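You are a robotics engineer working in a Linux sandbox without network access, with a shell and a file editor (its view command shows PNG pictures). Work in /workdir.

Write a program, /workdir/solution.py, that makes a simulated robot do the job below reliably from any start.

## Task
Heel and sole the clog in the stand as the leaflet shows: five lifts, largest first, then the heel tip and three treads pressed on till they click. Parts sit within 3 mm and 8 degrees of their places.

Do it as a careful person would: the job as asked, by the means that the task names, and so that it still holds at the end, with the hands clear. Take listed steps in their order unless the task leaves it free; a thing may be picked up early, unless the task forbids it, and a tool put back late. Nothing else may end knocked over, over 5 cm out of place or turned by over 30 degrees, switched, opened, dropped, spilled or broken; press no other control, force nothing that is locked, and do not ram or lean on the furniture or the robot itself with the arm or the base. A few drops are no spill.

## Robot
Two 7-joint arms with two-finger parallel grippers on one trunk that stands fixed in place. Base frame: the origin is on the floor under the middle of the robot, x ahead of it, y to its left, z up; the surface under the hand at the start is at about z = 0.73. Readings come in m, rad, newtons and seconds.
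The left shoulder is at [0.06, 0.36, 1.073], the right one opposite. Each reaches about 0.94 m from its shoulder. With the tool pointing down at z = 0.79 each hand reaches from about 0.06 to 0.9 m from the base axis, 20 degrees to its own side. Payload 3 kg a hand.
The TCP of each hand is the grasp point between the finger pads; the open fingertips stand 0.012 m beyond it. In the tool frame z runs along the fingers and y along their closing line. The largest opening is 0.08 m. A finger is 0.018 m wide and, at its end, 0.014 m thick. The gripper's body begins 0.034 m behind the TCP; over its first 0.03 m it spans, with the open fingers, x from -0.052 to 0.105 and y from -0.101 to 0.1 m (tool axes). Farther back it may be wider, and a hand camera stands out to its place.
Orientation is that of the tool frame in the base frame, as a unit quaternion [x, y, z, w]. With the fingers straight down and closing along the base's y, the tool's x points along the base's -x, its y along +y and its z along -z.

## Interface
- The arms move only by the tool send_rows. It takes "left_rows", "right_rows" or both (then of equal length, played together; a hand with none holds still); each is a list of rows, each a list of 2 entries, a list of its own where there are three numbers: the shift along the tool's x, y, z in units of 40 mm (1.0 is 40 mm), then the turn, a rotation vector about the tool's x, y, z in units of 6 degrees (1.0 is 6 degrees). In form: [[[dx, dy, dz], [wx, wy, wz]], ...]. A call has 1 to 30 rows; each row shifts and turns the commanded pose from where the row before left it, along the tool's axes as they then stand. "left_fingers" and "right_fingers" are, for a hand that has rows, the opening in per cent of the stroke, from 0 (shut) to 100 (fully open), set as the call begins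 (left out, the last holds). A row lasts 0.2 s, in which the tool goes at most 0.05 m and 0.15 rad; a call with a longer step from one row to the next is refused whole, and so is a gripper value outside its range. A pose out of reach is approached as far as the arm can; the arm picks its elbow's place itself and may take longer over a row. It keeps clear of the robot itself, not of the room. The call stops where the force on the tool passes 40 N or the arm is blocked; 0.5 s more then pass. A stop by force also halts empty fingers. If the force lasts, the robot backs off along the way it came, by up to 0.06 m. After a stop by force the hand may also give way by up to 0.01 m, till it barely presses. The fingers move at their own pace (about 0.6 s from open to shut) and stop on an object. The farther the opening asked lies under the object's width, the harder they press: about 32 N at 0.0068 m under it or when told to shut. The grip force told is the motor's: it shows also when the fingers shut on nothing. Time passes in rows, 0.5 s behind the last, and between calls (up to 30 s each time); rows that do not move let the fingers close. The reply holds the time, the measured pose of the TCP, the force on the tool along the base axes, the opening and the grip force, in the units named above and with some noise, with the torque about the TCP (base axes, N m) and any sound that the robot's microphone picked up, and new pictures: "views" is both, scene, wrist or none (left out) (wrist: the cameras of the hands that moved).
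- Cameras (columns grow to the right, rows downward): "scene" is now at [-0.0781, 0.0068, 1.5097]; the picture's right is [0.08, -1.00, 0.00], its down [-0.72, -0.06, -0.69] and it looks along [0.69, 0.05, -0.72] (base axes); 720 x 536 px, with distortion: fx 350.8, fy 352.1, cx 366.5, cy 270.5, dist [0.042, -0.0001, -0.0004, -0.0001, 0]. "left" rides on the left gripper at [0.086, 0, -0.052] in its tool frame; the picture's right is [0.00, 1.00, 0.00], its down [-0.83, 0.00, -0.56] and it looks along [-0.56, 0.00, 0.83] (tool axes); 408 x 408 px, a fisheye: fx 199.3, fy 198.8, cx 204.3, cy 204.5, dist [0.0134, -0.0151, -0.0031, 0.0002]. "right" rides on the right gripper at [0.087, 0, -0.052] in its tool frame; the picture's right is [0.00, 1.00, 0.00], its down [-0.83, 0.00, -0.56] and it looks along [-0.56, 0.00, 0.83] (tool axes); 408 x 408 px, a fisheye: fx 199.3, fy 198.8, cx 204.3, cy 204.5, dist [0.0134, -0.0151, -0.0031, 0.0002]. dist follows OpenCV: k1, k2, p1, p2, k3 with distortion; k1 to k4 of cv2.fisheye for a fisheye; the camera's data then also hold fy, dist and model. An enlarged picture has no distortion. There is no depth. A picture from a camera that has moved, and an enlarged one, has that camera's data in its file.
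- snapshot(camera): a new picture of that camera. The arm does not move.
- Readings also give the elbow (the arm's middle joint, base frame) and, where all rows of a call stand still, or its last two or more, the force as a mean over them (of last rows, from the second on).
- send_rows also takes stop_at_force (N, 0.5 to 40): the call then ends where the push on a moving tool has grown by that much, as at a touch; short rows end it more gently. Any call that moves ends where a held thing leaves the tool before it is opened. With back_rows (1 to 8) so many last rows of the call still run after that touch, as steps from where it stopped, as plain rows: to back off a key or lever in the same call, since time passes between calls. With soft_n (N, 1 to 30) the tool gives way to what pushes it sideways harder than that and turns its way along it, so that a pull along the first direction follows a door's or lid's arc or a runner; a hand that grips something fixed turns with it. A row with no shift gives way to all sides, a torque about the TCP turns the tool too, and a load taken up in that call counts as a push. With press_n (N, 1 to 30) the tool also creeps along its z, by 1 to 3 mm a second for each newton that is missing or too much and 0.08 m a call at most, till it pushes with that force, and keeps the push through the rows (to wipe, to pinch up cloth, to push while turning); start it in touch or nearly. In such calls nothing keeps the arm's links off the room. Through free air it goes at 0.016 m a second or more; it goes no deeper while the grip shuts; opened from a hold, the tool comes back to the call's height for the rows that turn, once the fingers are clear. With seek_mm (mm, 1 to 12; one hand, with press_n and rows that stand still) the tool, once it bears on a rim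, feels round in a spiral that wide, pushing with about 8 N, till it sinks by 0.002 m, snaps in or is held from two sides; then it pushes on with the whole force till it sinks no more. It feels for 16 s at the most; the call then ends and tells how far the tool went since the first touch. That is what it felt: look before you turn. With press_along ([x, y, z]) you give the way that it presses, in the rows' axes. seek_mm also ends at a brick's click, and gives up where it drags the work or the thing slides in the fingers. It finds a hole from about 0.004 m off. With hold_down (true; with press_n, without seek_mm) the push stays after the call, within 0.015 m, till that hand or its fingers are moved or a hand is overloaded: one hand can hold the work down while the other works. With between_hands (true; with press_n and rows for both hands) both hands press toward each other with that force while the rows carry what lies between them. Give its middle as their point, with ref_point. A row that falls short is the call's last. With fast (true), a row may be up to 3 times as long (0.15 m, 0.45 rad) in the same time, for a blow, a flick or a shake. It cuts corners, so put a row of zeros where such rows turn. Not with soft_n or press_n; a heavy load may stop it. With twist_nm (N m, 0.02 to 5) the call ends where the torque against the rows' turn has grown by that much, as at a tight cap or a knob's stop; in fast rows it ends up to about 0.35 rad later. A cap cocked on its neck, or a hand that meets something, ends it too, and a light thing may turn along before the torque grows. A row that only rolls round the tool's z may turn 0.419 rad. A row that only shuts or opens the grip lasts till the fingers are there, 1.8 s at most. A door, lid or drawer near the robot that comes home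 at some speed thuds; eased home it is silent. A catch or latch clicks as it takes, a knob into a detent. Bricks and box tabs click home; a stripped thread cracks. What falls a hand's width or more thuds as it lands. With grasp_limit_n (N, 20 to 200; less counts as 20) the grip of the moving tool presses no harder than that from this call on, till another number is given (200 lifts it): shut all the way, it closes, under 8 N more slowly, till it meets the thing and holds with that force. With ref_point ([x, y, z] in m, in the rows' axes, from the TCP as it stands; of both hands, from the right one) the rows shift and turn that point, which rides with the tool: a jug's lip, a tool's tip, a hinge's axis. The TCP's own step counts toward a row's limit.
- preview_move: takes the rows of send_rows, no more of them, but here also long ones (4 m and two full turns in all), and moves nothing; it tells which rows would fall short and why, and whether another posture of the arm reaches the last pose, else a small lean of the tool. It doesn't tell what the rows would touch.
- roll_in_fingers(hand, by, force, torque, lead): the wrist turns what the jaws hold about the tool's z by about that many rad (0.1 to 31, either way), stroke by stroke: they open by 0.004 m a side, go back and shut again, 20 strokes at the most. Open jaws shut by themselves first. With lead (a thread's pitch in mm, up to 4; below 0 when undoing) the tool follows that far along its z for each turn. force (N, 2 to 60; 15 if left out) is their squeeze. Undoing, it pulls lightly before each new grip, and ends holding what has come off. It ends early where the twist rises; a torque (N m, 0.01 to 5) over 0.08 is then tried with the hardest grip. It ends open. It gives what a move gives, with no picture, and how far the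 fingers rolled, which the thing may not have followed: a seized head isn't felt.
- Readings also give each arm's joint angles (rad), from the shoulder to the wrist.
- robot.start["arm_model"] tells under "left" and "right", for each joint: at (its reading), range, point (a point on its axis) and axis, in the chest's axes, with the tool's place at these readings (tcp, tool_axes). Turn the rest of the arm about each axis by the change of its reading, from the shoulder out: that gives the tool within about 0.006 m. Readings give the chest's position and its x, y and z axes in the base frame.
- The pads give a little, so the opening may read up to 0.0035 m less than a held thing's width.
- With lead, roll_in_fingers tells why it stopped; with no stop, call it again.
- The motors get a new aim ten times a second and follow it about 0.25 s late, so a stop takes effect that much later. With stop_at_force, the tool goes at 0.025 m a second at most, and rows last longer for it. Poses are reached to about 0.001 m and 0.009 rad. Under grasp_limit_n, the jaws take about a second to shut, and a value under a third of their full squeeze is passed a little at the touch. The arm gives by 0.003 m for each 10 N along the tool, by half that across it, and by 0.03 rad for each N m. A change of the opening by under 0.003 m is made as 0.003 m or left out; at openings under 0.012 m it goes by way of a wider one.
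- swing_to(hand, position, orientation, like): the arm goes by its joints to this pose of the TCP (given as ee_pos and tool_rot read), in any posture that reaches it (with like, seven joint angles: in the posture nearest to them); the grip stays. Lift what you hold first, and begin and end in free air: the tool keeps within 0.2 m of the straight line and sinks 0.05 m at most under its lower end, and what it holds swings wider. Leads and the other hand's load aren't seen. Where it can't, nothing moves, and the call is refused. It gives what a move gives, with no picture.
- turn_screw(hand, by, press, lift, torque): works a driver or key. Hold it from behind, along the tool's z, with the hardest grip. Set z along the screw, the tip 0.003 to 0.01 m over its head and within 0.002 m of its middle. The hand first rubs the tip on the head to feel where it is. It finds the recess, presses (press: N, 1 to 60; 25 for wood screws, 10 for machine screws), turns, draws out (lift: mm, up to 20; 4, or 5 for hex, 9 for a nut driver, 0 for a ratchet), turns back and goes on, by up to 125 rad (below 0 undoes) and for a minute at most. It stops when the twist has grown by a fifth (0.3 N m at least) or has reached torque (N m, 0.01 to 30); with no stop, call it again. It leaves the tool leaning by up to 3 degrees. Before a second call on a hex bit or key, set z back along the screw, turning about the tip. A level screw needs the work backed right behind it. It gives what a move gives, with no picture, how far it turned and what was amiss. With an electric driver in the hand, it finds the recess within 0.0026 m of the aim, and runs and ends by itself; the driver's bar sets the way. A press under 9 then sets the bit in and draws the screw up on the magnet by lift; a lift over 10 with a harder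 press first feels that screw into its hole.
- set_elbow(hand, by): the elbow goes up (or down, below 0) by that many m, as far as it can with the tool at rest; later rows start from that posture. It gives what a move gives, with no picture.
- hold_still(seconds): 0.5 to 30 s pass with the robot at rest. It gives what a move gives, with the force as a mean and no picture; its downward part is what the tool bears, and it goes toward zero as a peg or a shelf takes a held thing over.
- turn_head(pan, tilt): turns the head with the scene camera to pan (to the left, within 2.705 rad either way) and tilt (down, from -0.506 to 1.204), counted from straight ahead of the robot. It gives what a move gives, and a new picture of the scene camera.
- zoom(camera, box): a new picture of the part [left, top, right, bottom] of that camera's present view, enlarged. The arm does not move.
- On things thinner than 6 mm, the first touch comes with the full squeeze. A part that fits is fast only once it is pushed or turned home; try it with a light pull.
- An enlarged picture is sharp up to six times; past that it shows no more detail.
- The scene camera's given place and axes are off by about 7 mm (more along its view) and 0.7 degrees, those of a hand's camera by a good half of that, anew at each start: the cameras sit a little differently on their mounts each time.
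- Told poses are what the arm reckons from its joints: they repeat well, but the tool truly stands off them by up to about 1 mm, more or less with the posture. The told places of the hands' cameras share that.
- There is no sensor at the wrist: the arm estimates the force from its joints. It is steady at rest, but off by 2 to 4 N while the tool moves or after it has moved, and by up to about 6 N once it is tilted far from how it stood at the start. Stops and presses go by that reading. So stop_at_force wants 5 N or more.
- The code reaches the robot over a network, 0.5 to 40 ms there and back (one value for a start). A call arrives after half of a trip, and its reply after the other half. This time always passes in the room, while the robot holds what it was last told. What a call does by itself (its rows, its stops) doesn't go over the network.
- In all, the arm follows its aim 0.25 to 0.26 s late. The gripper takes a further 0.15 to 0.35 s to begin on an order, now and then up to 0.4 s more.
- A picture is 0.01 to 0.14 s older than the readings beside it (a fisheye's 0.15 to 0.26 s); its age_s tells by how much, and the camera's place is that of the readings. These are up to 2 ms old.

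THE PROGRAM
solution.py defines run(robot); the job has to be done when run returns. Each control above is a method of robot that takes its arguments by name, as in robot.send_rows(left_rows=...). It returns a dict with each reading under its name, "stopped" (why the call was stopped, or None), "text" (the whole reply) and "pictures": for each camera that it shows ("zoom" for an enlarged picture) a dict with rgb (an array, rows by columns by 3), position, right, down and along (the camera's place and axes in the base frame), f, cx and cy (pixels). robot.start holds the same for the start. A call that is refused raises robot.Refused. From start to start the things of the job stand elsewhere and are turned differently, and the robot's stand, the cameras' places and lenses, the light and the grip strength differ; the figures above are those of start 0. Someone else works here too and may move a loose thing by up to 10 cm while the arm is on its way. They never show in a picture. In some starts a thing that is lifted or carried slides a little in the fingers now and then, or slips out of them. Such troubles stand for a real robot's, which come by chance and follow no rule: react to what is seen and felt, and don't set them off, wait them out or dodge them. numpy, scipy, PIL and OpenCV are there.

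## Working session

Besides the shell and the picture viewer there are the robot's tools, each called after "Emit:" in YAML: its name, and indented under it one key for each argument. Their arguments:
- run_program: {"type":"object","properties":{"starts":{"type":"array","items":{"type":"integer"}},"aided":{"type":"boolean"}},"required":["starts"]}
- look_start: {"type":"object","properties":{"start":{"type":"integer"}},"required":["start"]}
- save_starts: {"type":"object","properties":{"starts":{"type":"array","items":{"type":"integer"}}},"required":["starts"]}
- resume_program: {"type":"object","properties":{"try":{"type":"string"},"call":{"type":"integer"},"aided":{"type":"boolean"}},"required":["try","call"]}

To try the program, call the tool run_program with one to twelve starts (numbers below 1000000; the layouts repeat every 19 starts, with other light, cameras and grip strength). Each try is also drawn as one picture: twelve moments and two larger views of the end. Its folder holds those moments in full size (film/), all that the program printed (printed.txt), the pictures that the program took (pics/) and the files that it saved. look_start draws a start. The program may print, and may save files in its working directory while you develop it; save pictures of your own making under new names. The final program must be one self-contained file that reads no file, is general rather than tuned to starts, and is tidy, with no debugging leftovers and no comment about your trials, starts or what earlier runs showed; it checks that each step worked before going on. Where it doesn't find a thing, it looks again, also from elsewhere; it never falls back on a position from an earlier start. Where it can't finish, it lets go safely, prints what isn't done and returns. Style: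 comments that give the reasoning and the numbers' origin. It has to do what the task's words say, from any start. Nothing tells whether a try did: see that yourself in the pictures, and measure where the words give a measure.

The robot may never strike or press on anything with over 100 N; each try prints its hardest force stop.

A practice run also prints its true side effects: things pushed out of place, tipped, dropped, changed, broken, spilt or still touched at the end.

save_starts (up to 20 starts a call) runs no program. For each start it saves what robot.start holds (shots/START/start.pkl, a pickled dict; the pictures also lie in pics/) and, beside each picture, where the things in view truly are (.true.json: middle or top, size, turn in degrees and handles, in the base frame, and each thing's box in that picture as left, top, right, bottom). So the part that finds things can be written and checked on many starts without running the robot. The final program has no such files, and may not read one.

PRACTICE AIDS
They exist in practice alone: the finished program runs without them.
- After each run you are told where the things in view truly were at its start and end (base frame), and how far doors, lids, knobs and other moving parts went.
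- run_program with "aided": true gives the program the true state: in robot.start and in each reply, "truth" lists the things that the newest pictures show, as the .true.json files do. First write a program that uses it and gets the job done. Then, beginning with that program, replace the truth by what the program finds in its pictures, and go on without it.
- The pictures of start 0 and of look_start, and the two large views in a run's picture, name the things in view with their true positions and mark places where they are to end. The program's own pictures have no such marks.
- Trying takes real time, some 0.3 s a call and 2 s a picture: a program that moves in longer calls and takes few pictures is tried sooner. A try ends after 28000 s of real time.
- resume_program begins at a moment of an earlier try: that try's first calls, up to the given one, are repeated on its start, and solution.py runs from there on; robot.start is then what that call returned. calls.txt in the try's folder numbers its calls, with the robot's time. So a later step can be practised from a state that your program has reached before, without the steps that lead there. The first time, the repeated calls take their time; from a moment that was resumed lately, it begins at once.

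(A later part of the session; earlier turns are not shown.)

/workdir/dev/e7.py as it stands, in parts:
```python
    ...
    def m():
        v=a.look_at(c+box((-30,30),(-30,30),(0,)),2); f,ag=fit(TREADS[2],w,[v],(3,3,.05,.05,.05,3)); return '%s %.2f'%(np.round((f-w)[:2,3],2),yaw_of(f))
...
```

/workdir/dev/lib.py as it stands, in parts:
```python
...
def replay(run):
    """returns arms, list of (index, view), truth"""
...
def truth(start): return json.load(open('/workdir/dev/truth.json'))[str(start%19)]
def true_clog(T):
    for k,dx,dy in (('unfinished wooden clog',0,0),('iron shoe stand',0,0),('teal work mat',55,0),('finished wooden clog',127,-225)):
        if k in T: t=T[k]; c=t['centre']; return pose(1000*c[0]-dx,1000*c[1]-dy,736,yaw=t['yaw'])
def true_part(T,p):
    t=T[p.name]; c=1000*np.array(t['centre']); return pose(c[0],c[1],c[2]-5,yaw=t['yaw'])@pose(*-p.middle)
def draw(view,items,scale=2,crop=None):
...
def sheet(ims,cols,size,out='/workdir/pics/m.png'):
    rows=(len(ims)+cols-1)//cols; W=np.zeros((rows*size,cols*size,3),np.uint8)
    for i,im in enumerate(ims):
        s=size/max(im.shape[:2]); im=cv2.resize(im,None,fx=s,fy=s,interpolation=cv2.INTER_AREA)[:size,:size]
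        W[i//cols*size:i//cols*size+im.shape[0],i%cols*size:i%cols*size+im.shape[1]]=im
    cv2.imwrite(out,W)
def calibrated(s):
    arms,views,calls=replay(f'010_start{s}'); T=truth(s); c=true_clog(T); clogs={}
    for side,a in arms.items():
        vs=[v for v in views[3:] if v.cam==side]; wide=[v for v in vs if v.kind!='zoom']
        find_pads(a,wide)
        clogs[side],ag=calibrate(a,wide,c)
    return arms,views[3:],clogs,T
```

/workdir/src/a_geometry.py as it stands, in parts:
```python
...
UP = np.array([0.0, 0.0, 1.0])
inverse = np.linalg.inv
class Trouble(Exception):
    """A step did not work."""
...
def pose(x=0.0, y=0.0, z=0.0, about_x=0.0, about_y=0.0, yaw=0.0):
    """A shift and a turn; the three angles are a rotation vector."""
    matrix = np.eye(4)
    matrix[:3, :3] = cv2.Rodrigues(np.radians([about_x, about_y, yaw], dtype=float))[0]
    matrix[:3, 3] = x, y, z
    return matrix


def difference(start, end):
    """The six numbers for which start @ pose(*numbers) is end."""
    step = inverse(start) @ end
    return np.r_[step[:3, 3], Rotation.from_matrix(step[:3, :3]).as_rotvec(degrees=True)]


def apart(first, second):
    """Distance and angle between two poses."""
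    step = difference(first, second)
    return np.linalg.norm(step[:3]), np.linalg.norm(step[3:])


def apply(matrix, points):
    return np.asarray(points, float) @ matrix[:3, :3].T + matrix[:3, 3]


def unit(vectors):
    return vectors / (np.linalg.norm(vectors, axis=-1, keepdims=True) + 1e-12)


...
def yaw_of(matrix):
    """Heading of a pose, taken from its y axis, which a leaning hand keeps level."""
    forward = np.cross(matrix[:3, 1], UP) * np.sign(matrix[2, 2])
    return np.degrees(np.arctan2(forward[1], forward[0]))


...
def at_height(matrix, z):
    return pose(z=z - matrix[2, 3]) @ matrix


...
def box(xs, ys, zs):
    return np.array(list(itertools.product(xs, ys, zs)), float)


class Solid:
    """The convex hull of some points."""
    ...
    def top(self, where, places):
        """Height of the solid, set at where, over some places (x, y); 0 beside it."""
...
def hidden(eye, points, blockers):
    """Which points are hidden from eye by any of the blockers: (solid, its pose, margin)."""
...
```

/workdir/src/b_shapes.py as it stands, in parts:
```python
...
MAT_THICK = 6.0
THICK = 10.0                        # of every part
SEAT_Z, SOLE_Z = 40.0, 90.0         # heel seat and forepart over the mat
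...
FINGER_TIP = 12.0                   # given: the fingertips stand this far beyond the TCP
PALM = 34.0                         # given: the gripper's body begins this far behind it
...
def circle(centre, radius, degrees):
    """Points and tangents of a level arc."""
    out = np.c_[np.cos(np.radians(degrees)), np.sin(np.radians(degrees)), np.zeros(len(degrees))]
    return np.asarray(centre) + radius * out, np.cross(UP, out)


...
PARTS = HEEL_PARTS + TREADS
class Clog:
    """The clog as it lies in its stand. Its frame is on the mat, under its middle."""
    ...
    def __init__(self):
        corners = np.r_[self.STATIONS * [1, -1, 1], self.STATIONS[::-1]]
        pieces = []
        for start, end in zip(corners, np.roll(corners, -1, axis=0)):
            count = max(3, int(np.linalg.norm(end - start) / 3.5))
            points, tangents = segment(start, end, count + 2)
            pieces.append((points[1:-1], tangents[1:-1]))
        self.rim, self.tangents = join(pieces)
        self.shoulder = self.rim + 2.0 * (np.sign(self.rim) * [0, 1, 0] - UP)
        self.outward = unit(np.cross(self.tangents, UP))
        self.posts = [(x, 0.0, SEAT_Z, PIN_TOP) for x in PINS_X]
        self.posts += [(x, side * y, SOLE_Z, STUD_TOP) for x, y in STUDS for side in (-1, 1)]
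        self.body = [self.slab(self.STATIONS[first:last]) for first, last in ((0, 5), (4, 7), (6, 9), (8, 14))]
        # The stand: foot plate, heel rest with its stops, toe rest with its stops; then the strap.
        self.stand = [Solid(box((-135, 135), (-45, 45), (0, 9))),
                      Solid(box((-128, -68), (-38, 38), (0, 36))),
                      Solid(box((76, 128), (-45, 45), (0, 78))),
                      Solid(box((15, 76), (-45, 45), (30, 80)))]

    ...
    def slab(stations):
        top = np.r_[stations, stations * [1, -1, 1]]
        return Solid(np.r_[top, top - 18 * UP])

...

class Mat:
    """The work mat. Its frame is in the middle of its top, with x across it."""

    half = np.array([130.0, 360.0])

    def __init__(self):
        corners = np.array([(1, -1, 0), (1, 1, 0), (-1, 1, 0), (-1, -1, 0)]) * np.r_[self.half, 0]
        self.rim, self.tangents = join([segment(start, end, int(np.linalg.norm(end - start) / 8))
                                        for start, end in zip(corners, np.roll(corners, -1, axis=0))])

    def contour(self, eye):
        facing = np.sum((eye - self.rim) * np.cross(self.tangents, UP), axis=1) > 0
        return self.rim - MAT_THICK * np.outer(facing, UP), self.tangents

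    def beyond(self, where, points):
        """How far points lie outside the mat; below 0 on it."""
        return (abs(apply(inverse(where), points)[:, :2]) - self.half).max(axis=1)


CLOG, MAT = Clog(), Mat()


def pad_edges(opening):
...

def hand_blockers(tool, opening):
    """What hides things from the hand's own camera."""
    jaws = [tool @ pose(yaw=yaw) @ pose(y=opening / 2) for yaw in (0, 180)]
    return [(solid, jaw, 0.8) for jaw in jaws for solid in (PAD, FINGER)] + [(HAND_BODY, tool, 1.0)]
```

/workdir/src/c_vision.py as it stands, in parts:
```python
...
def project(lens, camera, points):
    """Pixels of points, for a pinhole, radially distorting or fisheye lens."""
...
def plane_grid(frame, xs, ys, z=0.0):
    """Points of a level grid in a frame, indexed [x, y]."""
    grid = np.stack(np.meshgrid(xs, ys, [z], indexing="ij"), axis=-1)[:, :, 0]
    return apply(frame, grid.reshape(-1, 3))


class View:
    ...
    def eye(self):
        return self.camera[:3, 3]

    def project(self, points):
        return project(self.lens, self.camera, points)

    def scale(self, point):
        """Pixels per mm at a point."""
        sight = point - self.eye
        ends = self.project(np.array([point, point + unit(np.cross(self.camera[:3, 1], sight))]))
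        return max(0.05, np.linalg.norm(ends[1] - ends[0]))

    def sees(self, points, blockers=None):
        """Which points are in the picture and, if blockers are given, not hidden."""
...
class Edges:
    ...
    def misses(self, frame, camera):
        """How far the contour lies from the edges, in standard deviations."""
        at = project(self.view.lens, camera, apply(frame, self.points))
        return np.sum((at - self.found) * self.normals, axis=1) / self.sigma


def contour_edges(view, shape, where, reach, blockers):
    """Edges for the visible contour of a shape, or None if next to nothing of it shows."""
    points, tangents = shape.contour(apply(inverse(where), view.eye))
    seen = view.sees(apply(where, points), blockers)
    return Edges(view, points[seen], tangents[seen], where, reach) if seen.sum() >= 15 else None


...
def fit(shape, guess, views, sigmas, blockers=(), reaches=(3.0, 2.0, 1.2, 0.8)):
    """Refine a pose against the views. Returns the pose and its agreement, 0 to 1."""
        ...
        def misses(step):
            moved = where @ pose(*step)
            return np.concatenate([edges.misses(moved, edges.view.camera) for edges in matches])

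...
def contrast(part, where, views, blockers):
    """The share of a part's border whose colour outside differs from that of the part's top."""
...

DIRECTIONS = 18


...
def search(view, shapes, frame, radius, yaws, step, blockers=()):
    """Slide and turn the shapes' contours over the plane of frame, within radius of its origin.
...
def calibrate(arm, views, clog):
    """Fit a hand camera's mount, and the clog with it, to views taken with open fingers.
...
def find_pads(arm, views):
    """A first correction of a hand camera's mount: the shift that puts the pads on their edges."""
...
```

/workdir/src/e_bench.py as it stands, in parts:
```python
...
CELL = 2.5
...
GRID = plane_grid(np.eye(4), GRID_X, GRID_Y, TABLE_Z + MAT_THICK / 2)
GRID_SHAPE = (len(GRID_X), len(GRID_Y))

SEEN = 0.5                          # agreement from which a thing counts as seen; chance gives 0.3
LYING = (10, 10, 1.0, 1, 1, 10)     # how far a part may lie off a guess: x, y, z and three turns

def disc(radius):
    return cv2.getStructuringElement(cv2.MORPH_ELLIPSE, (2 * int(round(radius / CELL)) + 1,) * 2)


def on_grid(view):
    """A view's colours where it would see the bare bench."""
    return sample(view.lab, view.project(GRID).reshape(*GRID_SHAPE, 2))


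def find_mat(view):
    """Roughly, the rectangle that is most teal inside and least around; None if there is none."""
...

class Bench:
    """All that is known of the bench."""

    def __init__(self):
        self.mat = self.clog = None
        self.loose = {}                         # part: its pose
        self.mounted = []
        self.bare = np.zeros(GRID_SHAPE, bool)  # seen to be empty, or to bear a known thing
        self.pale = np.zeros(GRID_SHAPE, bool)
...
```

```bash
cd /workdir && python3 - <<'EOF'
s=open('src/e_bench.py').read()
i=s.index("class Bench:")
s=s[:i]+'''class Relief:
    """How high things stand all over the bench, to keep the hand off them."""

    def __init__(self, heights):
        self.grown = {margin: cv2.dilate(heights, disc(margin)) for margin in (2.5, 5.0, 10.0)}

    def clash(self, tool, opening, roomy=False):
        """How far the hand would have to rise from this pose to be clear."""
        def depth(points, margin):
            points = apply(tool, points)
            cells = np.clip(np.round((points - GRID[0])[:, :2] / CELL).astype(int), 0, np.subtract(GRID_SHAPE, 1))
            return np.max(self.grown[margin][cells[:, 0], cells[:, 1]] - points[:, 2])

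        finger = FINGER_POINTS + [0, opening / 2, 0]
        return max(0.0, depth(np.r_[finger, finger * [1, -1, 1]], 5.0 if roomy else 2.5) + 1.0,
                   depth(HAND_POINTS, 10.0 if roomy else 5.0) + 3.0)


class Bench:
    """All that is known of the bench."""

    def __init__(self):
        self.mat = self.clog = None
        self.mounted = []
        self.spots = []                         # where something lies: {part: (pose, score)} each
        self.bare = np.zeros(GRID_SHAPE, bool)  # cells seen to bear nothing, or only a part
        self.pale = np.zeros(GRID_SHAPE, bool)

    @property
    def unmounted(self):
        return [part for part in PARTS if part not in self.mounted]

    @property
    def loose(self):
        """The likeliest way to share the spots among the parts: {part: pose}."""
        parts = self.unmounted
        scores = np.array([[spot.get(part, (None, 0.0))[1] for part in parts] for spot in self.spots])
        pairs = zip(*linear_sum_assignment(scores.reshape(len(self.spots), len(parts)), maximize=True))
        return {parts[column]: self.spots[row][parts[column]][0] for row, column in pairs
                if scores[row, column] > LIKELY}

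    def ground(self, points):
        return self.mat[2, 3] - MAT_THICK * (MAT.beyond(self.mat, points) > 0)

    def rest(self, part, where, nudge=0.0):
        """How a part lies at this place and heading: flat, or from the mat's edge to the table.

        It rests on the facet, under its weight, of the hull of the ground below its rim. With
        nudge, its weight is taken to act that much nearer to the low side."""
        flat = pose(*where[:2, 3], yaw=yaw_of(where))
        rim, weight = apply(flat, part.rim), apply(flat, part.centroid)
        rim[:, 2] = self.ground(rim)
        weight[:2] += nudge * unit(np.sum((rim - weight)[:, :2] * (rim[:, 2:].mean() - rim[:, 2:]), axis=0))
        planes = ConvexHull(np.r_[rim, [weight]]).equations
        planes = planes[planes[:, 2] > 0.5]
        plane = planes[np.argmin(-(planes @ [*weight[:2], 0, 1]) / planes[:, 2])]
        height = -(plane @ [*where[:2, 3], 0, 1]) / plane[2]
        return pose(*where[:2, 3], height, *np.degrees(np.cross(UP, plane[:3]))) @ pose(yaw=yaw_of(where))

    def work_solids(self):
        return [(solid, self.clog) for solid in CLOG.body + CLOG.stand] \\
            + [(part.solid, self.clog @ part.seat) for part in self.mounted]

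    def blockers(self):
        return [(solid, where, 1.5) for solid, where in self.work_solids()]

    # -- finding things ------------------------------------------------------------------------

    def find_clog(self, arm, views):
        """Search the mat for the clog, lying along it or else any way, and calibrate on it."""
        uncalibrated = arm.mount
        tiles = plane_grid(self.mat, np.arange(-120, 121, 60), np.arange(-300, 301, 60))
        along = [yaw_of(self.mat) + side + off for side in (90, -90) for off in range(-9, 10, 3)]
        for yaws, view in itertools.product((along, range(0, 360, 3)), views[:2]):
            hits = [search(view, [CLOG], pose(*tile), 30, yaws, 3.0)[0] for tile in tiles]
            for _, _, guess in sorted(hits, key=lambda hit: -hit[0])[:3]:
                self.clog, score = calibrate(arm, views, guess)
                if score > 0.62:
                    return
                arm.mount = uncalibrated
        raise Trouble("the clog is not to be seen")

    def best_views(self, views, place, count):
        """The views that show a place largest, most from above and least hidden."""
        ring = circle(place + 5 * UP, 35, np.arange(0, 360, 30))[0]
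        blockers = self.blockers()
        worth = [view.sees(ring, blockers).mean() ** 2 * view.scale(place) * unit(view.eye - place)[2] ** 2
                 for view in views]
        return [views[index] for index in np.argsort(worth)[::-1][:count] if worth[index] > 0.08]

    def match(self, part, views, near, radius):
        """The best fit of a part lying within radius of a pose: (pose, score)."""
        blockers = self.blockers()
        hits = search(views[0], [part], near, radius, range(0, 360, 10), 1.5, blockers)
        # A tread looks much the same either way round, and a part that is about to tip over the
        # mat's edge may lie flat or not.
        turned = next(hit for hit in hits if apart(hit[2], hits[0][2])[1] > 150)
        guesses = []
        for (score, _, where), nudge in itertools.product((hits[0], turned), (-4, 4)):
            sight = views[0].eye - where[:3, 3]
            rise = self.rest(part, where, nudge)[2, 3] - where[2, 3]
            guess = self.rest(part, pose(*sight * rise / sight[2]) @ where, nudge)
            if score > hits[0][0] - 0.15 and all(apart(guess, other)[1] > 2 for other in guesses):
                guesses.append(guess)
        return max((fit_part(part, guess, views, LYING, blockers) for guess in guesses), key=lambda result: result[1])

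    def identify(self, views, near, radius):
        return {part: self.match(part, views, near, radius) for part in self.unmounted}

    def find_parts(self, views, centre, radius):
        """Search the bench within radius of centre, and note the spots where a part may lie."""
        blockers, leaflet = self.blockers(), self.leaflet()
        frames = [pose(*place[:2], self.ground(place[None])[0]) for place in
                  plane_grid(self.mat, np.arange(-330, 271, 60), np.arange(-540, 541, 60))]
        # Parts that hang over the mat's edge slope by 7 to 23 degrees.
        frames += [self.mat @ pose(*place, *14 * along) for place, along in zip(MAT.rim[::7], MAT.tangents[::7])]
        hits = []
        for frame in frames:
            if np.linalg.norm(frame[:2, 3] - centre[:2]) < radius:
                for view in self.best_views(views, frame[:3, 3], 2):
                    found = search(view, self.unmounted, frame, 30, range(0, 360, 15), 2.0, blockers)
                    hits += [(score * contrast(part, where, [view], blockers), where)
                             for score, part, where in found[:12]
                             if score > 0.4 and not leaflet[tuple(cells_of(where[None, :3, 3])[0])]]
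        places = []
        for _, where in sorted(hits, key=lambda hit: -hit[0]):
            if len(places) < len(self.unmounted) + 5 and all(apart(where, other)[0] > 25 for other in places):
                places.append(where)
        for where in places:
            if best := self.best_views(views, where[:3, 3], 3):
                self.forget(where)
                self.spots.append(self.identify(best, where, 12))

    def forget(self, where):
        """Strike out what was thought to lie at this place."""
        self.spots = [spot for spot in self.spots
                      if apart(max(spot.values(), key=lambda entry: entry[1])[0], where)[0] > 22]

    def confirm(self, part, where):
        """Note a part that has been seen from close by. This outweighs every guess."""
        self.forget(where)
        self.spots = [spot for spot in self.spots if set(spot) != {part}] + [{part: (where, 3.0)}]
        self.bare |= cv2.dilate(heights_of([(part.solid, where)]), disc(8)) > 0

    # -- what stands in the hand's way ---------------------------------------------------------

    def note_bare(self, view):
        """Note where a view shows the colour of the mat or the table that belongs there."""
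        lab = on_grid(view).reshape(-1, 3)
        hue = lab[:, 1:] / (lab[:, :1] + 16)                # the same in light and shade
        beyond, seen = MAT.beyond(self.mat, GRID), view.sees(GRID)
        seen[seen] = ~hidden(view.eye, GRID[seen], view.blockers + self.blockers())
        in_front = GRID[:, 0] < self.mat[0, 3]
        samples = [hue[seen & (beyond < -5)], hue[seen & in_front & (beyond > 5) & (beyond < 150)]]
        if min(map(len, samples)) < 500:
            return
        mat, table = (np.median(colours, axis=0) for colours in samples)
        odd = np.linalg.norm(hue - np.where(beyond[:, None] < 0, mat, table), axis=1) / np.linalg.norm(mat - table)
        bare = seen & (odd < 0.45)
        # The brown pictures on the leaflet are islands.
        patches = cv2.connectedComponents(bare.reshape(GRID_SHAPE).astype(np.uint8))[1]
        self.bare |= np.isin(patches, np.unique(patches.ravel()[bare & (in_front | (beyond < 12))]))
        self.pale |= (seen & ~in_front & (beyond > 5) & (np.linalg.norm(hue, axis=1) < 0.2)).reshape(GRID_SHAPE)

    def leaflet(self):
        """The cells from the foot of the leaflet on: the only pale, wide thing behind the mat."""
        pale = cv2.morphologyEx((self.pale & ~self.bare).astype(np.uint8), cv2.MORPH_OPEN, np.ones((2, 40)))
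        return np.maximum.accumulate(pale, axis=0) > 0

    def relief(self, without=None):
        loose = self.loose
        fixed = self.work_solids() + [(solid, self.clog) for solid in CLOG.pins]
        known = heights_of(fixed + [(part.solid, where) for part, where in loose.items()])
        unknown = ~self.bare & (cv2.dilate(known, disc(8)) == 0)
        unknown = cv2.morphologyEx(unknown.astype(np.uint8), cv2.MORPH_OPEN, disc(5)) > 0
        # The leaflet leans back at 65 degrees; the finished clog, 85 mm high, is the tallest of the rest.
        leaflet = self.leaflet()
        heights = self.ground(GRID).reshape(GRID_SHAPE) + np.where(
            leaflet, np.minimum(2.2 * CELL * leaflet.cumsum(axis=0), 275), 90 * unknown)
        if without in loose:
            known = heights_of(fixed + [(part.solid, where) for part, where in loose.items() if part is not without])
        return Relief(np.maximum(heights, known).astype(np.float32))
'''
s=s.replace('''SEEN = 0.5                          # agreement from which a thing counts as seen; chance gives 0.3
''','''LIKELY, SEEN = 0.3, 0.5             # scores of a fit; the grain of wood or a shadow gets about 0.2
''')
s=s.replace('''def on_grid(view):''','''def cells_of(points):
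    cells = np.round((points - GRID[0])[:, :2] / CELL).astype(int)
    return np.clip(cells, 0, np.subtract(GRID_SHAPE, 1))


def heights_of(solids):
    """The top of the highest of some (solid, pose) over each cell of the grid; 0 where none is."""
    heights = np.zeros(GRID_SHAPE, np.float32)
    for solid, where in solids:
        cells = cells_of(apply(where, solid.corners))
        window = tuple(slice(low, high + 1) for low, high in zip(cells.min(axis=0), cells.max(axis=0)))
        places = GRID.reshape(*GRID_SHAPE, 3)[window]
        tops = solid.top(where, places.reshape(-1, 3)[:, :2]).reshape(places.shape[:2])
        heights[window] = np.maximum(heights[window], tops)
    return heights


def on_grid(view):''')
s=s.replace('''            cells = np.clip(np.round((points - GRID[0])[:, :2] / CELL).astype(int), 0, np.subtract(GRID_SHAPE, 1))
            return np.max(self.grown[margin][cells[:, 0], cells[:, 1]] - points[:, 2])
''','''            return np.max(self.grown[margin][tuple(cells_of(points).T)] - points[:, 2])
''')
open('src/e_bench.py','w').write(s)

s=open('src/c_vision.py').read()
s=s.replace('''DIRECTIONS = 18
''','''def fit_part(part, guess, views, sigmas, blockers=()):
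    """Like fit, but the score also asks that the part stands out from what is round it."""
    where, score = fit(part, guess, views, sigmas, blockers)
    return where, score * contrast(part, where, views, blockers)


DIRECTIONS = 18
''')
open('src/c_vision.py','w').write(s)

s=open('src/b_shapes.py').read()
s=s.replace('''        self.body = [self.slab(''','''        self.pins = [Solid(box((x - 2.5, x + 2.5), (y - 2.5, y + 2.5), (foot, top))) for x, y, foot, top in self.posts]
        self.body = [self.slab(''')
s=s.replace('''def hand_blockers(''','''def filled(xs, ys, zs, spacing):
    """Points all through a box."""
    return box(*(np.linspace(*ends, int(abs(ends[1] - ends[0]) / step) + 2) for ends, step in zip((xs, ys, zs), spacing)))


FINGER_POINTS = np.r_[filled((-9, 9), (0, 14.5), (FINGER_TIP, -5), (3, 3, 10)),
                      filled((-11, 11), (5, 27), (-14, -PALM), (4, 4, 12))]
HAND_POINTS = np.r_[filled((-20, 20), (-101, 101), (-PALM, -100), (7, 7, 25)),      # the gripper's body
                    filled((-52, 110), (-17, 17), (-44, -100), (7, 7, 25)),         # the camera and its bracket
                    filled((-50, 50), (-50, 50), (-100, -260), (12, 12, 50)),       # the wrist
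                    circle((0, 0, -105), 95, np.arange(0, 360, 8))[0]]              # and a knob on it


def hand_blockers(''')
open('src/b_shapes.py','w').write(s)
EOF
cat >> dev/lib.py <<'EOF'
def surveyed(s,parts=True):
    arms,views,calls=replay(f'010_start{s}'); T=truth(s)
    b=Bench(); b.mat=find_mat(views[0])
    wide={k:[v for v in views[3:] if v.kind!='zoom' and v.cam==k] for k in arms}
    for k,a in arms.items(): find_pads(a,wide[k])
    b.find_clog(arms['left'],wide['left']); calibrate(arms['right'],wide['right'],b.clog)
    allv=wide['left']+wide['right']
    b.mat,ag=fit(MAT,at_height(find_mat(allv[0]),b.clog[2,3]),allv,(20,20,.05,.02,.02,5),b.blockers(),(25,12,6,3,2))
    for v in allv: b.note_bare(v)
    if parts: b.find_parts(allv,b.mat[:3,3],1000)
    else: b.spots=[{p:(b.rest(p,true_part(T,p)),.8)} for p in PARTS]
    return arms,allv,b,T
def relief_image(r):
    return cv2.applyColorMap(np.clip((r.grown[2.5]-725)*2,0,255).astype(np.uint8),cv2.COLORMAP_JET)[::-1,::-1]
EOF
python3 - <<'EOF'
import sys; sys.path.insert(0,'/workdir/dev')
from lib import *
ims=[]
for s in (0,2,3,7,10,17):
    t=time.time(); arms,allv,b,T=surveyed(s,False); t1=time.time(); r=b.relief(); print(t1-t,time.time()-t1); ims.append(relief_image(r))
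cv2.imwrite('pics/m.png',np.vstack([np.hstack(ims[i:i+2]) for i in (0,2,4)]))
EOF
```

```text
5.8546528816223145 0.018396854400634766
5.562563180923462 0.018650531768798828
5.429498195648193 0.01776289939880371
5.419651508331299 0.019132614135742188
5.528988838195801 0.019173383712768555
5.517915725708008 0.018229961395263672
```

View /workdir/pics/m.png

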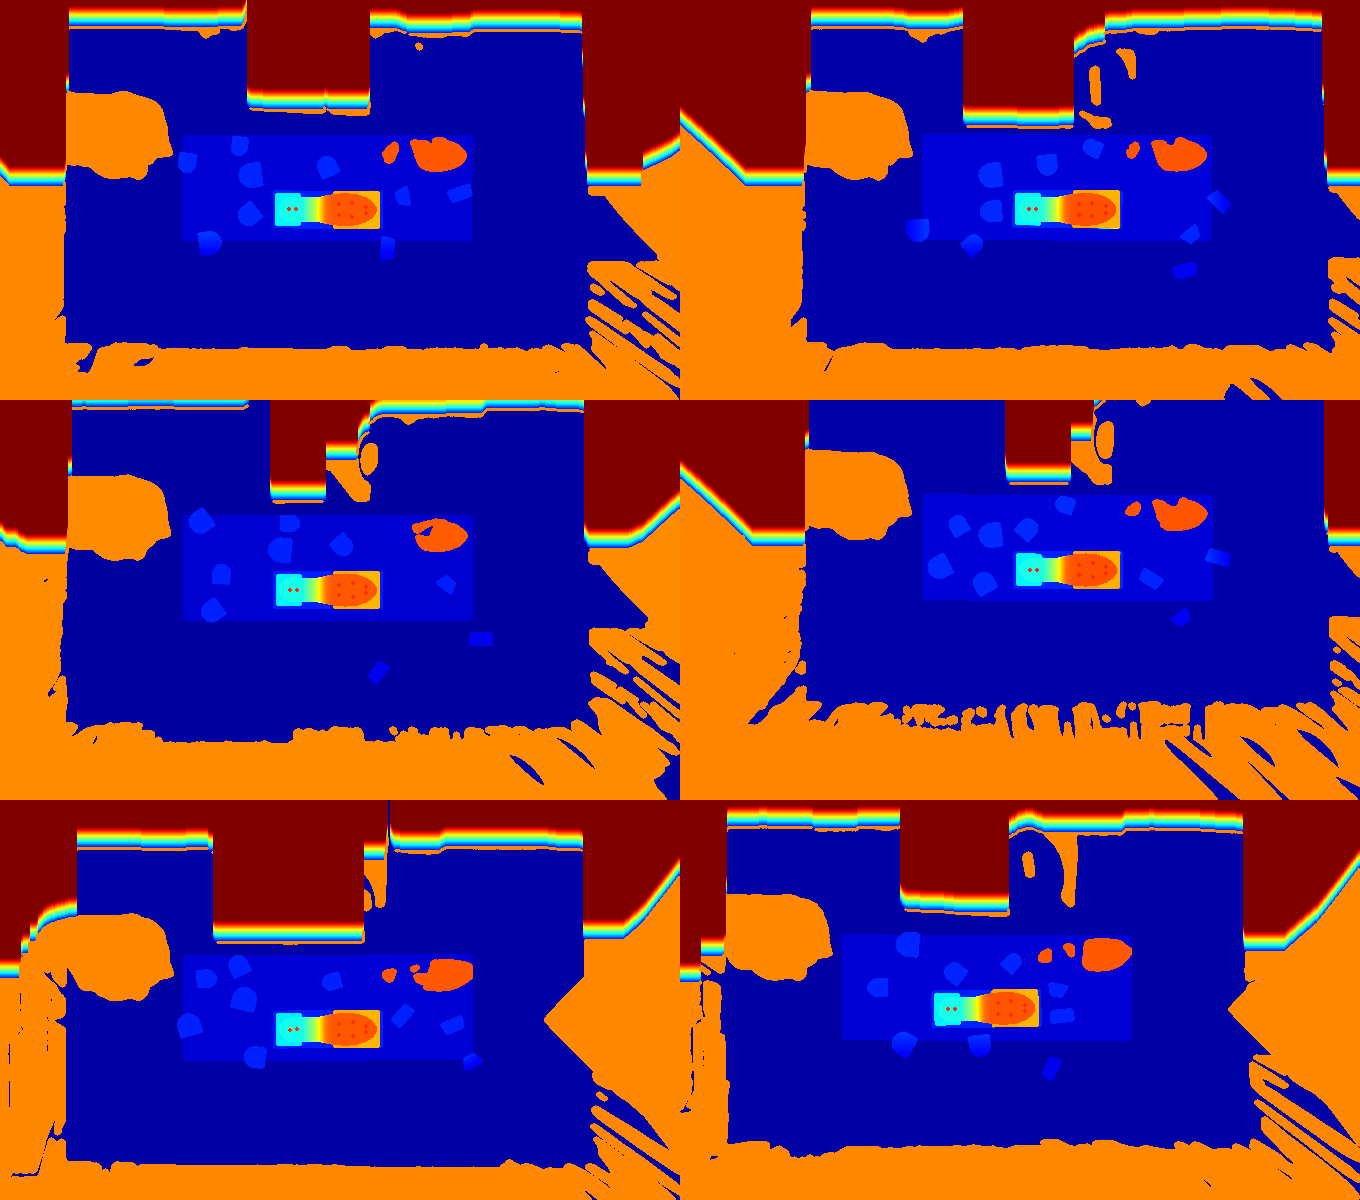

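```bash
cd /workdir && python3 - <<'EOF'
import sys; sys.path.insert(0,'/workdir/dev')
from lib import *
from scipy.optimize import minimize
arms,allv,b,T=surveyed(0,False)
t=T['finished wooden clog']; w=pose(1000*t['centre'][0],1000*t['centre'][1],736,yaw=t['yaw'])
ims=[]
for v in [allv[i] for i in (5,8,9,7)]:
    items=[]
    for th,col in ((15,(255,0,0)),(25,(0,0,255))):
        r=CLOG.shoulder.copy(); r[:,2]=100-CLOG.rim[:,2]+th; items.append((apply(w,r),col))
    im=draw(v,items,4); c=(v.project(apply(w,[[0,0,50]]))[0]*4).astype(int); c=np.clip(c,480,1632-480)
    ims.append(im[c[1]-480:c[1]+480,c[0]-480:c[0]+480])
sheet(ims,2,640)
for s in range(19):
    T=truth(s); c=true_clog(T)
    if 'clog leaflet' in T: l=T['clog leaflet']; print(s,np.round(1000*np.array(l['centre'][:2])-c[:2,3]),l['size'],l['yaw'],end=' | ')
EOF
```

```text
0 [335. -20.] [0.42, 0.193, 0.265] -93.0 | 1 [329.   4.] [0.42, 0.193, 0.265] -94.0 | 2 [300.  46.] [0.42, 0.193, 0.265] -90.0 | 3 [316. -69.] [0.42, 0.193, 0.265] -89.0 | 4 [322. -62.] [0.42, 0.193, 0.265] -84.0 | 6 [309.  67.] [0.42, 0.193, 0.265] -90.0 | 7 [309. -58.] [0.42, 0.193, 0.265] -90.0 | 8 [322. -44.] [0.42, 0.193, 0.265] -94.0 | 10 [312.  70.] [0.42, 0.193, 0.265] -90.0 | 11 [339.  43.] [0.42, 0.193, 0.265] -88.0 | 14 [ 321. -123.] [0.42, 0.193, 0.265] -88.0 | 15 [310. -55.] [0.42, 0.193, 0.265] -90.0 | 17 [331.  -8.] [0.42, 0.193, 0.265] -93.0 | 
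```

View /workdir/pics/m.png

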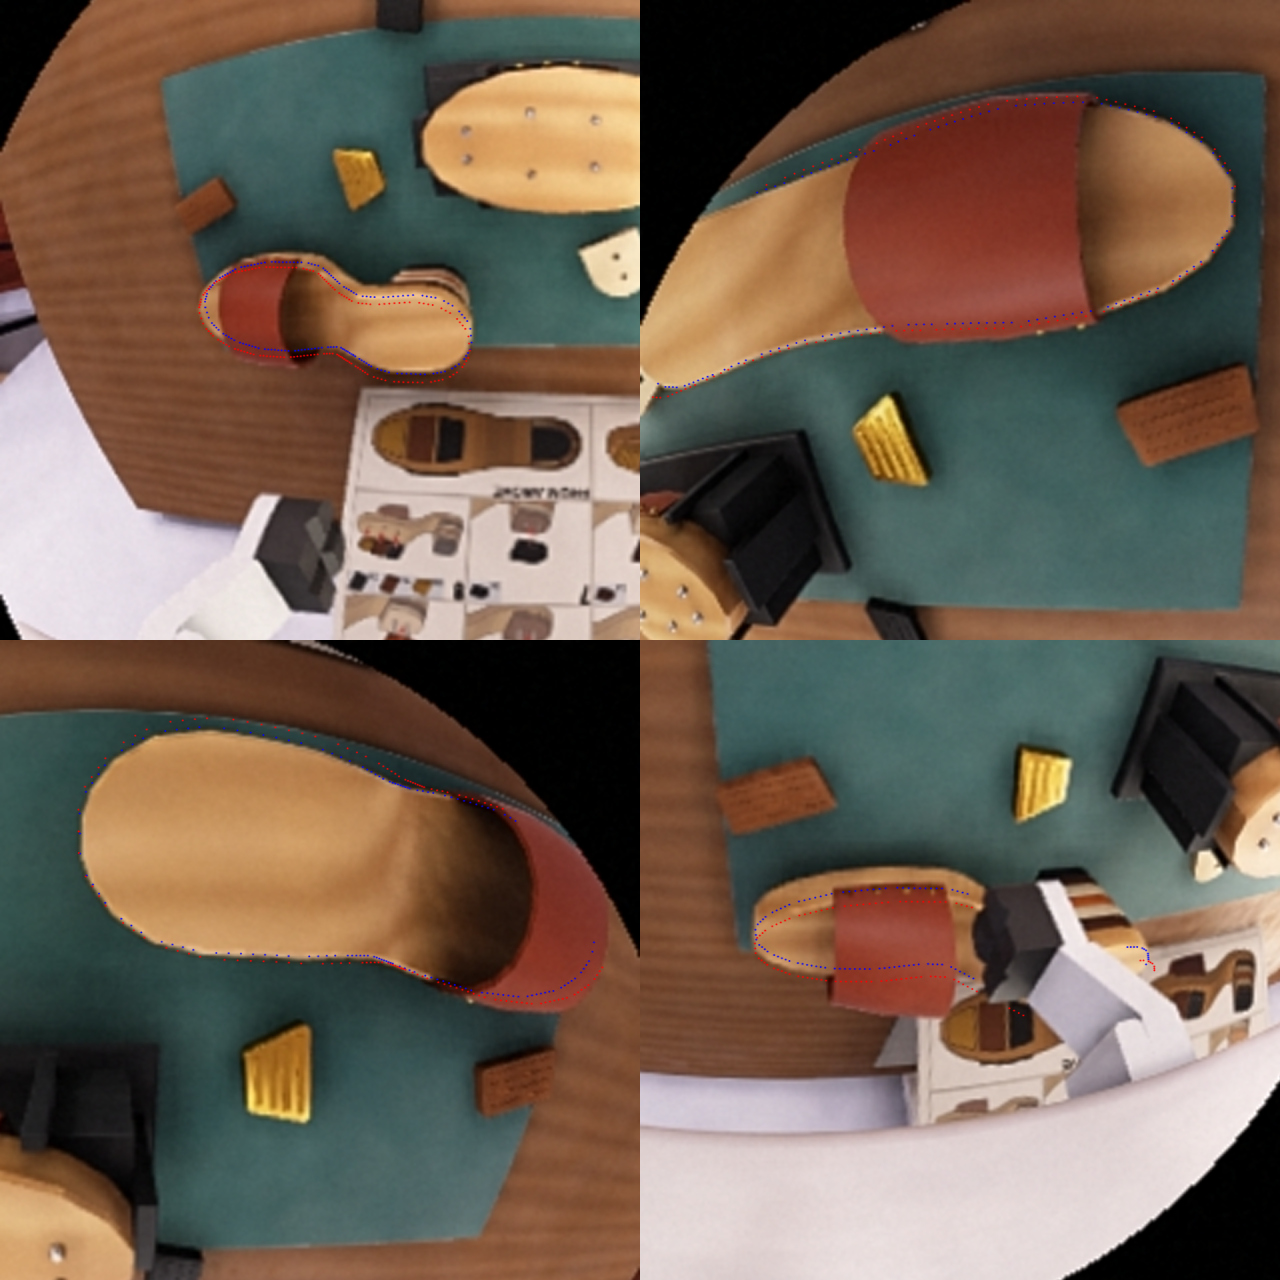

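```bash
cd /workdir && python3 - <<'EOF'
s=open('src/b_shapes.py').read()
s=s.replace('''class Mat:
''','''class FinishedClog:
    """The sample that stands on the mat: the same clog, right way up, with its footbed 20 mm thick."""

    plane_z, radius = 55.0, 125.0

    def __init__(self, clog):
        def upright(points):
            return points * [1, 1, -1] + (SOLE_Z + THICK + 20) * UP

        off_strap = abs(clog.rim[:, 0] - 45) > 33
        self.rim, self.tangents = upright(clog.rim[off_strap]), clog.tangents[off_strap] * [1, 1, -1]
        self.body = [Solid(box((12, 78), (-44, 44), (0, 85)))]
        for stations in (clog.STATIONS[:7], clog.STATIONS[6:9], clog.STATIONS[10:]):
            top = upright(np.r_[stations + [0, 2, 0], stations * [1, -1, 1] - [0, 2, 0]])
            self.body.append(Solid(np.r_[top, top * [1, 1, 0]]))

    def contour(self, eye):
        far = np.sum(unit(eye - self.rim) * np.cross(self.tangents, UP), axis=1) < 0.2
        far &= ~hidden(eye, self.rim, [(self.body[0], np.eye(4), -3)])
        return self.rim[far], self.tangents[far]


class Mat:
''')
s=s.replace("CLOG, MAT = Clog(), Mat()\n","CLOG, MAT = Clog(), Mat()\nSAMPLE = FinishedClog(CLOG)\n")
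open('src/b_shapes.py','w').write(s)

s=open('src/e_bench.py').read()
i=s.index("    def find_clog("); j=s.index("    def best_views(")
s=s[:i]+'''    def guesses(self, shape, views):
        """Likely poses of a clog on the mat, best first: lying along it, then turned any way."""
        along = [yaw_of(self.mat) + side + off for side in (90, -90) for off in range(-9, 10, 3)]
        for yaws in (along, range(0, 360, 3)):
            hits = [search(view, [shape], pose(*tile), 30, yaws, 3.0)[0]
                    for tile in plane_grid(self.mat, np.arange(-120, 121, 60), np.arange(-300, 301, 60))
                    for view in views if view.sees(tile[None])[0]]
            yield [where for _, _, where in sorted(hits, key=lambda hit: -hit[0])]

    def find_clog(self, arm, views):
        """Find the clog in the first of an arm's views, and calibrate its camera on all of them."""
        uncalibrated = arm.mount
        for guesses in self.guesses(CLOG, views[:1]):
            for guess in guesses[:5]:
                self.clog, score = calibrate(arm, views, guess)
                if score > 0.62:
                    return True
                arm.mount = uncalibrated
        return False

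    def find_sample(self, overviews, views):
        """Find the finished clog. If that fails, it remains as ground that was never seen bare."""
        self.sample = None
        for guesses in self.guesses(SAMPLE, overviews):
            fits = [fit(SAMPLE, guess, self.best_views(views, guess[:3, 3] + 50 * UP, 5), (10, 10, 0.5, 0.3, 0.3, 5),
                        self.blockers(), (6, 4, 2.5)) for guess in guesses if apart(guess, self.clog)[0] > 90]
            self.dbg=sorted([(round(f[1],2),np.round(f[0][:2,3]).tolist()) for f in fits[:20]],reverse=True)
            where, score = max(fits[:20], key=lambda result: result[1])
            if score > SEEN:
                self.sample = where
                return

'''+s[j:]
s=s.replace("self.mat = self.clog = None","self.mat = self.clog = self.sample = None")
s=s.replace('''        return [(solid, self.clog) for solid in CLOG.body + CLOG.stand] \\
            + [(part.solid, self.clog @ part.seat) for part in self.mounted]
''','''        solids = [(solid, self.clog) for solid in CLOG.body + CLOG.stand]
        solids += [(part.solid, self.clog @ part.seat) for part in self.mounted]
        return solids + [(solid, self.sample) for solid in SAMPLE.body if self.sample is not None]
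''')
s=s.replace('''        self.pale = np.zeros(GRID_SHAPE, bool)
''','''        self.pale = np.zeros(GRID_SHAPE, int)   # views that show a cell pale, less those that show it bare
''')
s=s.replace('''        self.bare |= np.isin(patches, np.unique(patches.ravel()[bare & (in_front | (beyond < 12))]))
        self.pale |= (seen & ~in_front & (beyond > 5) & (np.linalg.norm(hue, axis=1) < 0.2)).reshape(GRID_SHAPE)
''','''        bare = np.isin(patches, np.unique(patches.ravel()[bare & (in_front | (beyond < 12))]))
        self.bare |= bare
        self.pale += (seen & ~in_front & (beyond > 5) & (np.linalg.norm(hue, axis=1) < 0.2)).reshape(GRID_SHAPE)
        self.pale -= bare
''')
s=s.replace("cv2.morphologyEx((self.pale & ~self.bare).astype(np.uint8)","cv2.morphologyEx((self.pale > 0).astype(np.uint8)")
s=s.replace("The leaflet leans back at 65 degrees; the finished clog, 85 mm high, is the tallest of the rest.","The leaflet leans back at 63 degrees and is 265 mm high; nothing else reaches 90 mm.")
s=s.replace("np.minimum(2.2 * CELL * leaflet.cumsum(axis=0), 275)","np.minimum(2.0 * CELL * leaflet.cumsum(axis=0) + 10, 275)")
open('src/e_bench.py','w').write(s)
s=open('dev/lib.py').read()
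s=s.replace("    for v in allv: b.note_bare(v)","    b.find_sample([wide['left'][0],wide['right'][0]],allv)\n    for v in allv: b.note_bare(v)")
open('dev/lib.py','w').write(s)
EOF
python3 - <<'EOF'
import sys; sys.path.insert(0,'/workdir/dev')
from lib import *
ims=[]
for s in (0,2,3,7,10,17,1,8,11,14):
    t=time.time(); arms,allv,b,T=surveyed(s,False); t1=time.time(); r=b.relief(); c=T['finished wooden clog']['centre']
    w=pose(c[0]*1000,c[1]*1000,736,yaw=-90)
    print(s,'%.1f'%(t1-t),None if b.sample is None else difference(w,b.sample)[[0,1,2,5]],b.dbg[0][0],[d[0] for d in b.dbg if np.hypot(*(d[1]-w[:2,3]))>15][:2],len(b.dbg))
    im=np.ascontiguousarray(relief_image(r))
    if 'clog leaflet' in T:
        l=T['clog leaflet']; p=apply(pose(*1000*np.array(l['centre']),yaw=l['yaw']),[[-210,-96.5,0],[210,-96.5,0]]); q=np.subtract(GRID_SHAPE,1)-cells_of(p)
        cv2.line(im,tuple(map(int,q[0,::-1])),tuple(map(int,q[1,::-1])),(255,255,255),1)
    ims.append(im[40:300,120:560])
cv2.imwrite('pics/m.png',np.vstack([np.hstack(ims[i:i+3]) for i in (0,3,6)]))
EOF
```

```text
0 9.1 [ 1.13 -1.63  1.25  0.  ] 0.59 [0.32, 0.3] 20
2 9.6 [-0.16  1.73  0.49  1.5 ] 0.54 [0.5, 0.5] 20
3 9.5 [ 1.63 -0.62  0.54 -0.49] 0.57 [0.32, 0.3] 20
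7 13.3 None 0.49 [0.38, 0.38] 20
10 8.9 [ 1.65 -2.59 -0.2  -2.02] 0.55 [0.37, 0.33] 20
17 9.2 [ 1.6  -2.94 -0.83 -1.19] 0.56 [0.25, 0.25] 20
1 9.4 [1.87 1.   1.99 0.18] 0.52 [0.31, 0.3] 20
8 9.7 [-0.68 -1.56  0.26 -0.75] 0.56 [0.41, 0.33] 20
11 9.0 [ 1.44 -1.33  1.1  -0.05] 0.62 [0.36, 0.31] 20
14 8.9 [ 2.36  0.15 -0.3   0.23] 0.53 [0.36, 0.28] 20
```

```bash
cd /workdir && python3 - <<'EOF'
import sys; sys.path.insert(0,'/workdir/dev')
from lib import *
rows=[]
for s in (0,2,3,7,10,11):
    arms,views,clogs,T=calibrated(s); c=T['finished wooden clog']['centre']; w=pose(c[0]*1000,c[1]*1000,736,yaw=-90)
    w=clogs['right']@inverse(true_clog(T))@w
    b=Bench(); b.clog=clogs['right']
    for v in [v for v in views if v.kind!='zoom' and v.cam=='right']:
        e=contour_edges(v,SAMPLE,w,4,b.blockers())
        if not e: continue
        m=e.misses(w,v.camera); P=e.points.copy()
        e.points=P+UP; dz=e.misses(w,v.camera)-m
        e.points=P+np.sign(P)*[0,1,0]; dy=e.misses(w,v.camera)-m
        rows+=list(np.c_[P[:,0],m,dz,dy,e.weights])
R=np.array(rows)
for lo,hi in ((-121,-100),(-100,-80),(-80,-60),(-60,-45),(-45,-27),(-27,-15),(-15,-3),(-3,13),(76,98),(98,121)):
    r=R[(R[:,0]>=lo)&(R[:,0]<hi)]; x=np.zeros(2)
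    for _ in range(30):
        wt=r[:,4]/(1+((r[:,1]+r[:,2:4]@x)/1.5)**2); J=r[:,2:4]; x=-np.linalg.solve(J.T@(J*wt[:,None]),J.T@(wt*r[:,1]))
    print(lo,hi,len(r),x,np.median(abs(r[:,1]+r[:,2:4]@x)).round(2))
EOF
```

```text
-121 -100 264 [-4.33  1.46] 0.81
-100 -80 179 [-4.39  1.83] 0.56
-80 -60 150 [-4.19  1.91] 0.56
-60 -45 124 [-3.45  1.91] 0.44
-45 -27 205 [-1.48  1.91] 0.8
-27 -15 186 [0.46 1.8 ] 0.63
-15 -3 116 [2.08 1.68] 0.79
-3 13 93 [2.   2.32] 0.73
76 98 91 [2.89 2.35] 0.81
98 121 255 [4.09 2.4 ] 0.88
```

View /workdir/pics/m.png

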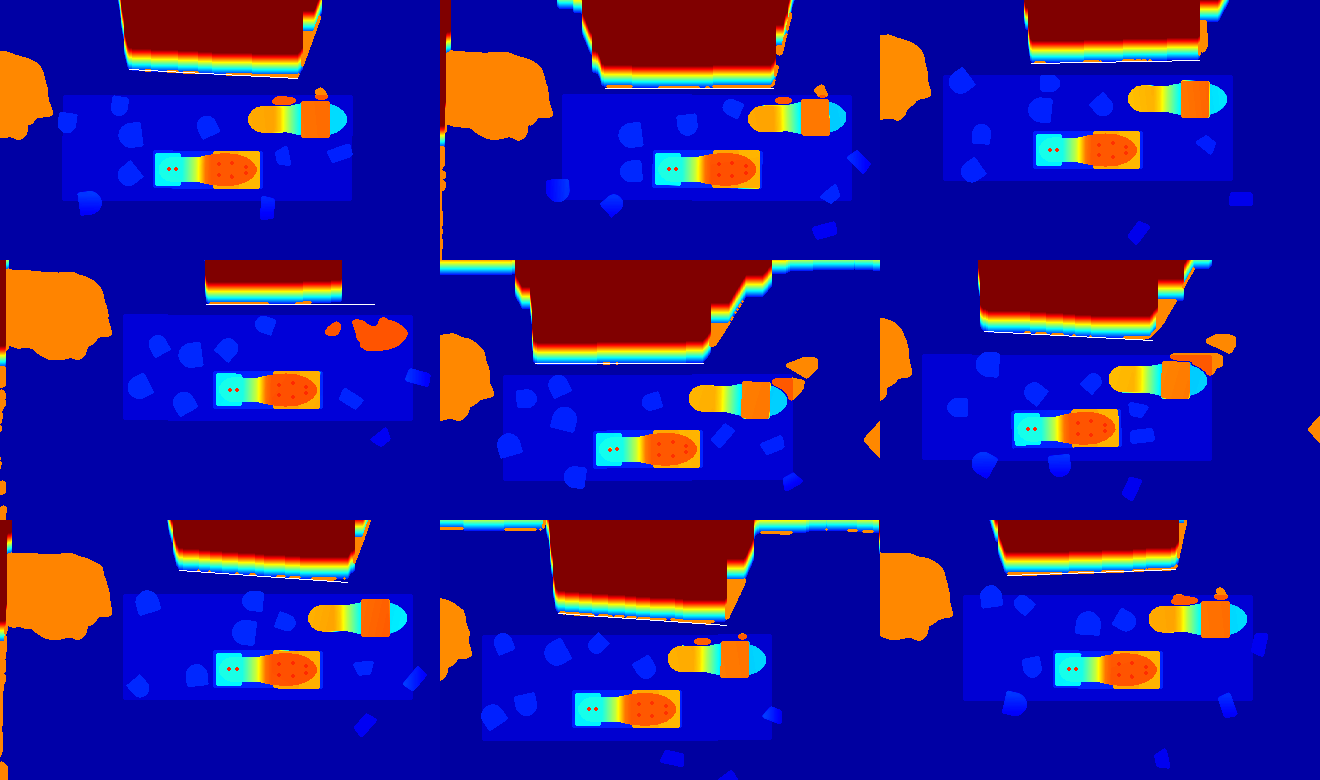

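```bash
cd /workdir && python3 - <<'EOF'
s=open('src/b_shapes.py').read()
i=s.index("class FinishedClog:"); j=s.index("class Mat:")
s=s[:i]+'''class FinishedClog:
    """The sample that stands on the mat: the same clog, right way up."""

    plane_z, radius = 55.0, 125.0

    def __init__(self, clog):
        def footbed(face):
            x, y, z = face.T
            return np.c_[x, y + 2 * np.sign(y), SOLE_Z + THICK - z + np.interp(x, (-55, -10, 110), (15.7, 22, 24))]

        off_strap = abs(clog.rim[:, 0] - 45) > 33
        self.rim, self.tangents = footbed(clog.rim[off_strap]), clog.tangents[off_strap] * [1, 1, -1]
        self.body = [Solid(box((12, 78), (-44, 44), (0, 85)))]
        for stations in (clog.STATIONS[:7], clog.STATIONS[6:9], clog.STATIONS[10:]):
            top = footbed(np.r_[stations, stations * [1, -1, 1]])
            self.body.append(Solid(np.r_[top, top * [1, 1, 0]]))

    def contour(self, eye):
        far = np.sum(unit(eye - self.rim) * np.cross(self.tangents, UP), axis=1) < 0.2
        far &= ~hidden(eye, self.rim, [(self.body[0], np.eye(4), -3)])
        return self.rim[far], self.tangents[far]


'''+s[j:]
open('src/b_shapes.py','w').write(s)
EOF
python3 - <<'EOF'
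import sys; sys.path.insert(0,'/workdir/dev')
from lib import *
for s in (0,2,3,7,10,17,1,8,11,14):
    t=time.time(); arms,allv,b,T=surveyed(s,False); t1=time.time(); c=T['finished wooden clog']['centre']
    w=pose(c[0]*1000,c[1]*1000,736,yaw=-90)
    print(s,'%.1f'%(t1-t),None if b.sample is None else difference(w,b.sample)[[0,1,2,5]],b.dbg[0][0],[d for d in b.dbg if np.hypot(*(d[1]-w[:2,3]))>15][:1],len(b.dbg))
EOF
```

```text
0 8.8 [-0.08 -0.91 -1.53 -0.12] 0.96 [(0.32, [828.0, 161.0])] 20
2 8.8 [-0.28 -0.08 -1.49 -0.24] 0.94 [(0.45, [828.0, 67.0])] 20
3 9.2 [-0.42  0.03 -1.05 -0.15] 0.69 [(0.28, [878.0, -253.0])] 20
7 9.3 [ 0.57  0.46  0.28 -0.06] 0.84 [(0.37, [930.0, -393.0])] 20
10 8.8 [0.87 1.1  0.08 0.35] 0.8 [(0.39, [618.0, -215.0])] 20
17 8.3 [-0.22 -0.55 -0.93 -0.25] 0.86 [(0.37, [766.0, -137.0])] 20
1 8.6 [-0.14  1.44  0.23  0.06] 0.9 [(0.33, [877.0, 33.0])] 20
8 9.0 [-0.73 -0.02 -1.32  0.01] 0.89 [(0.31, [776.0, -169.0])] 20
11 9.5 [ 0.49 -0.29 -1.12  0.1 ] 0.96 [(0.34, [874.0, 157.0])] 20
14 9.1 [-0.06  0.15 -0.83  0.07] 0.86 [(0.31, [618.0, -243.0])] 20
```

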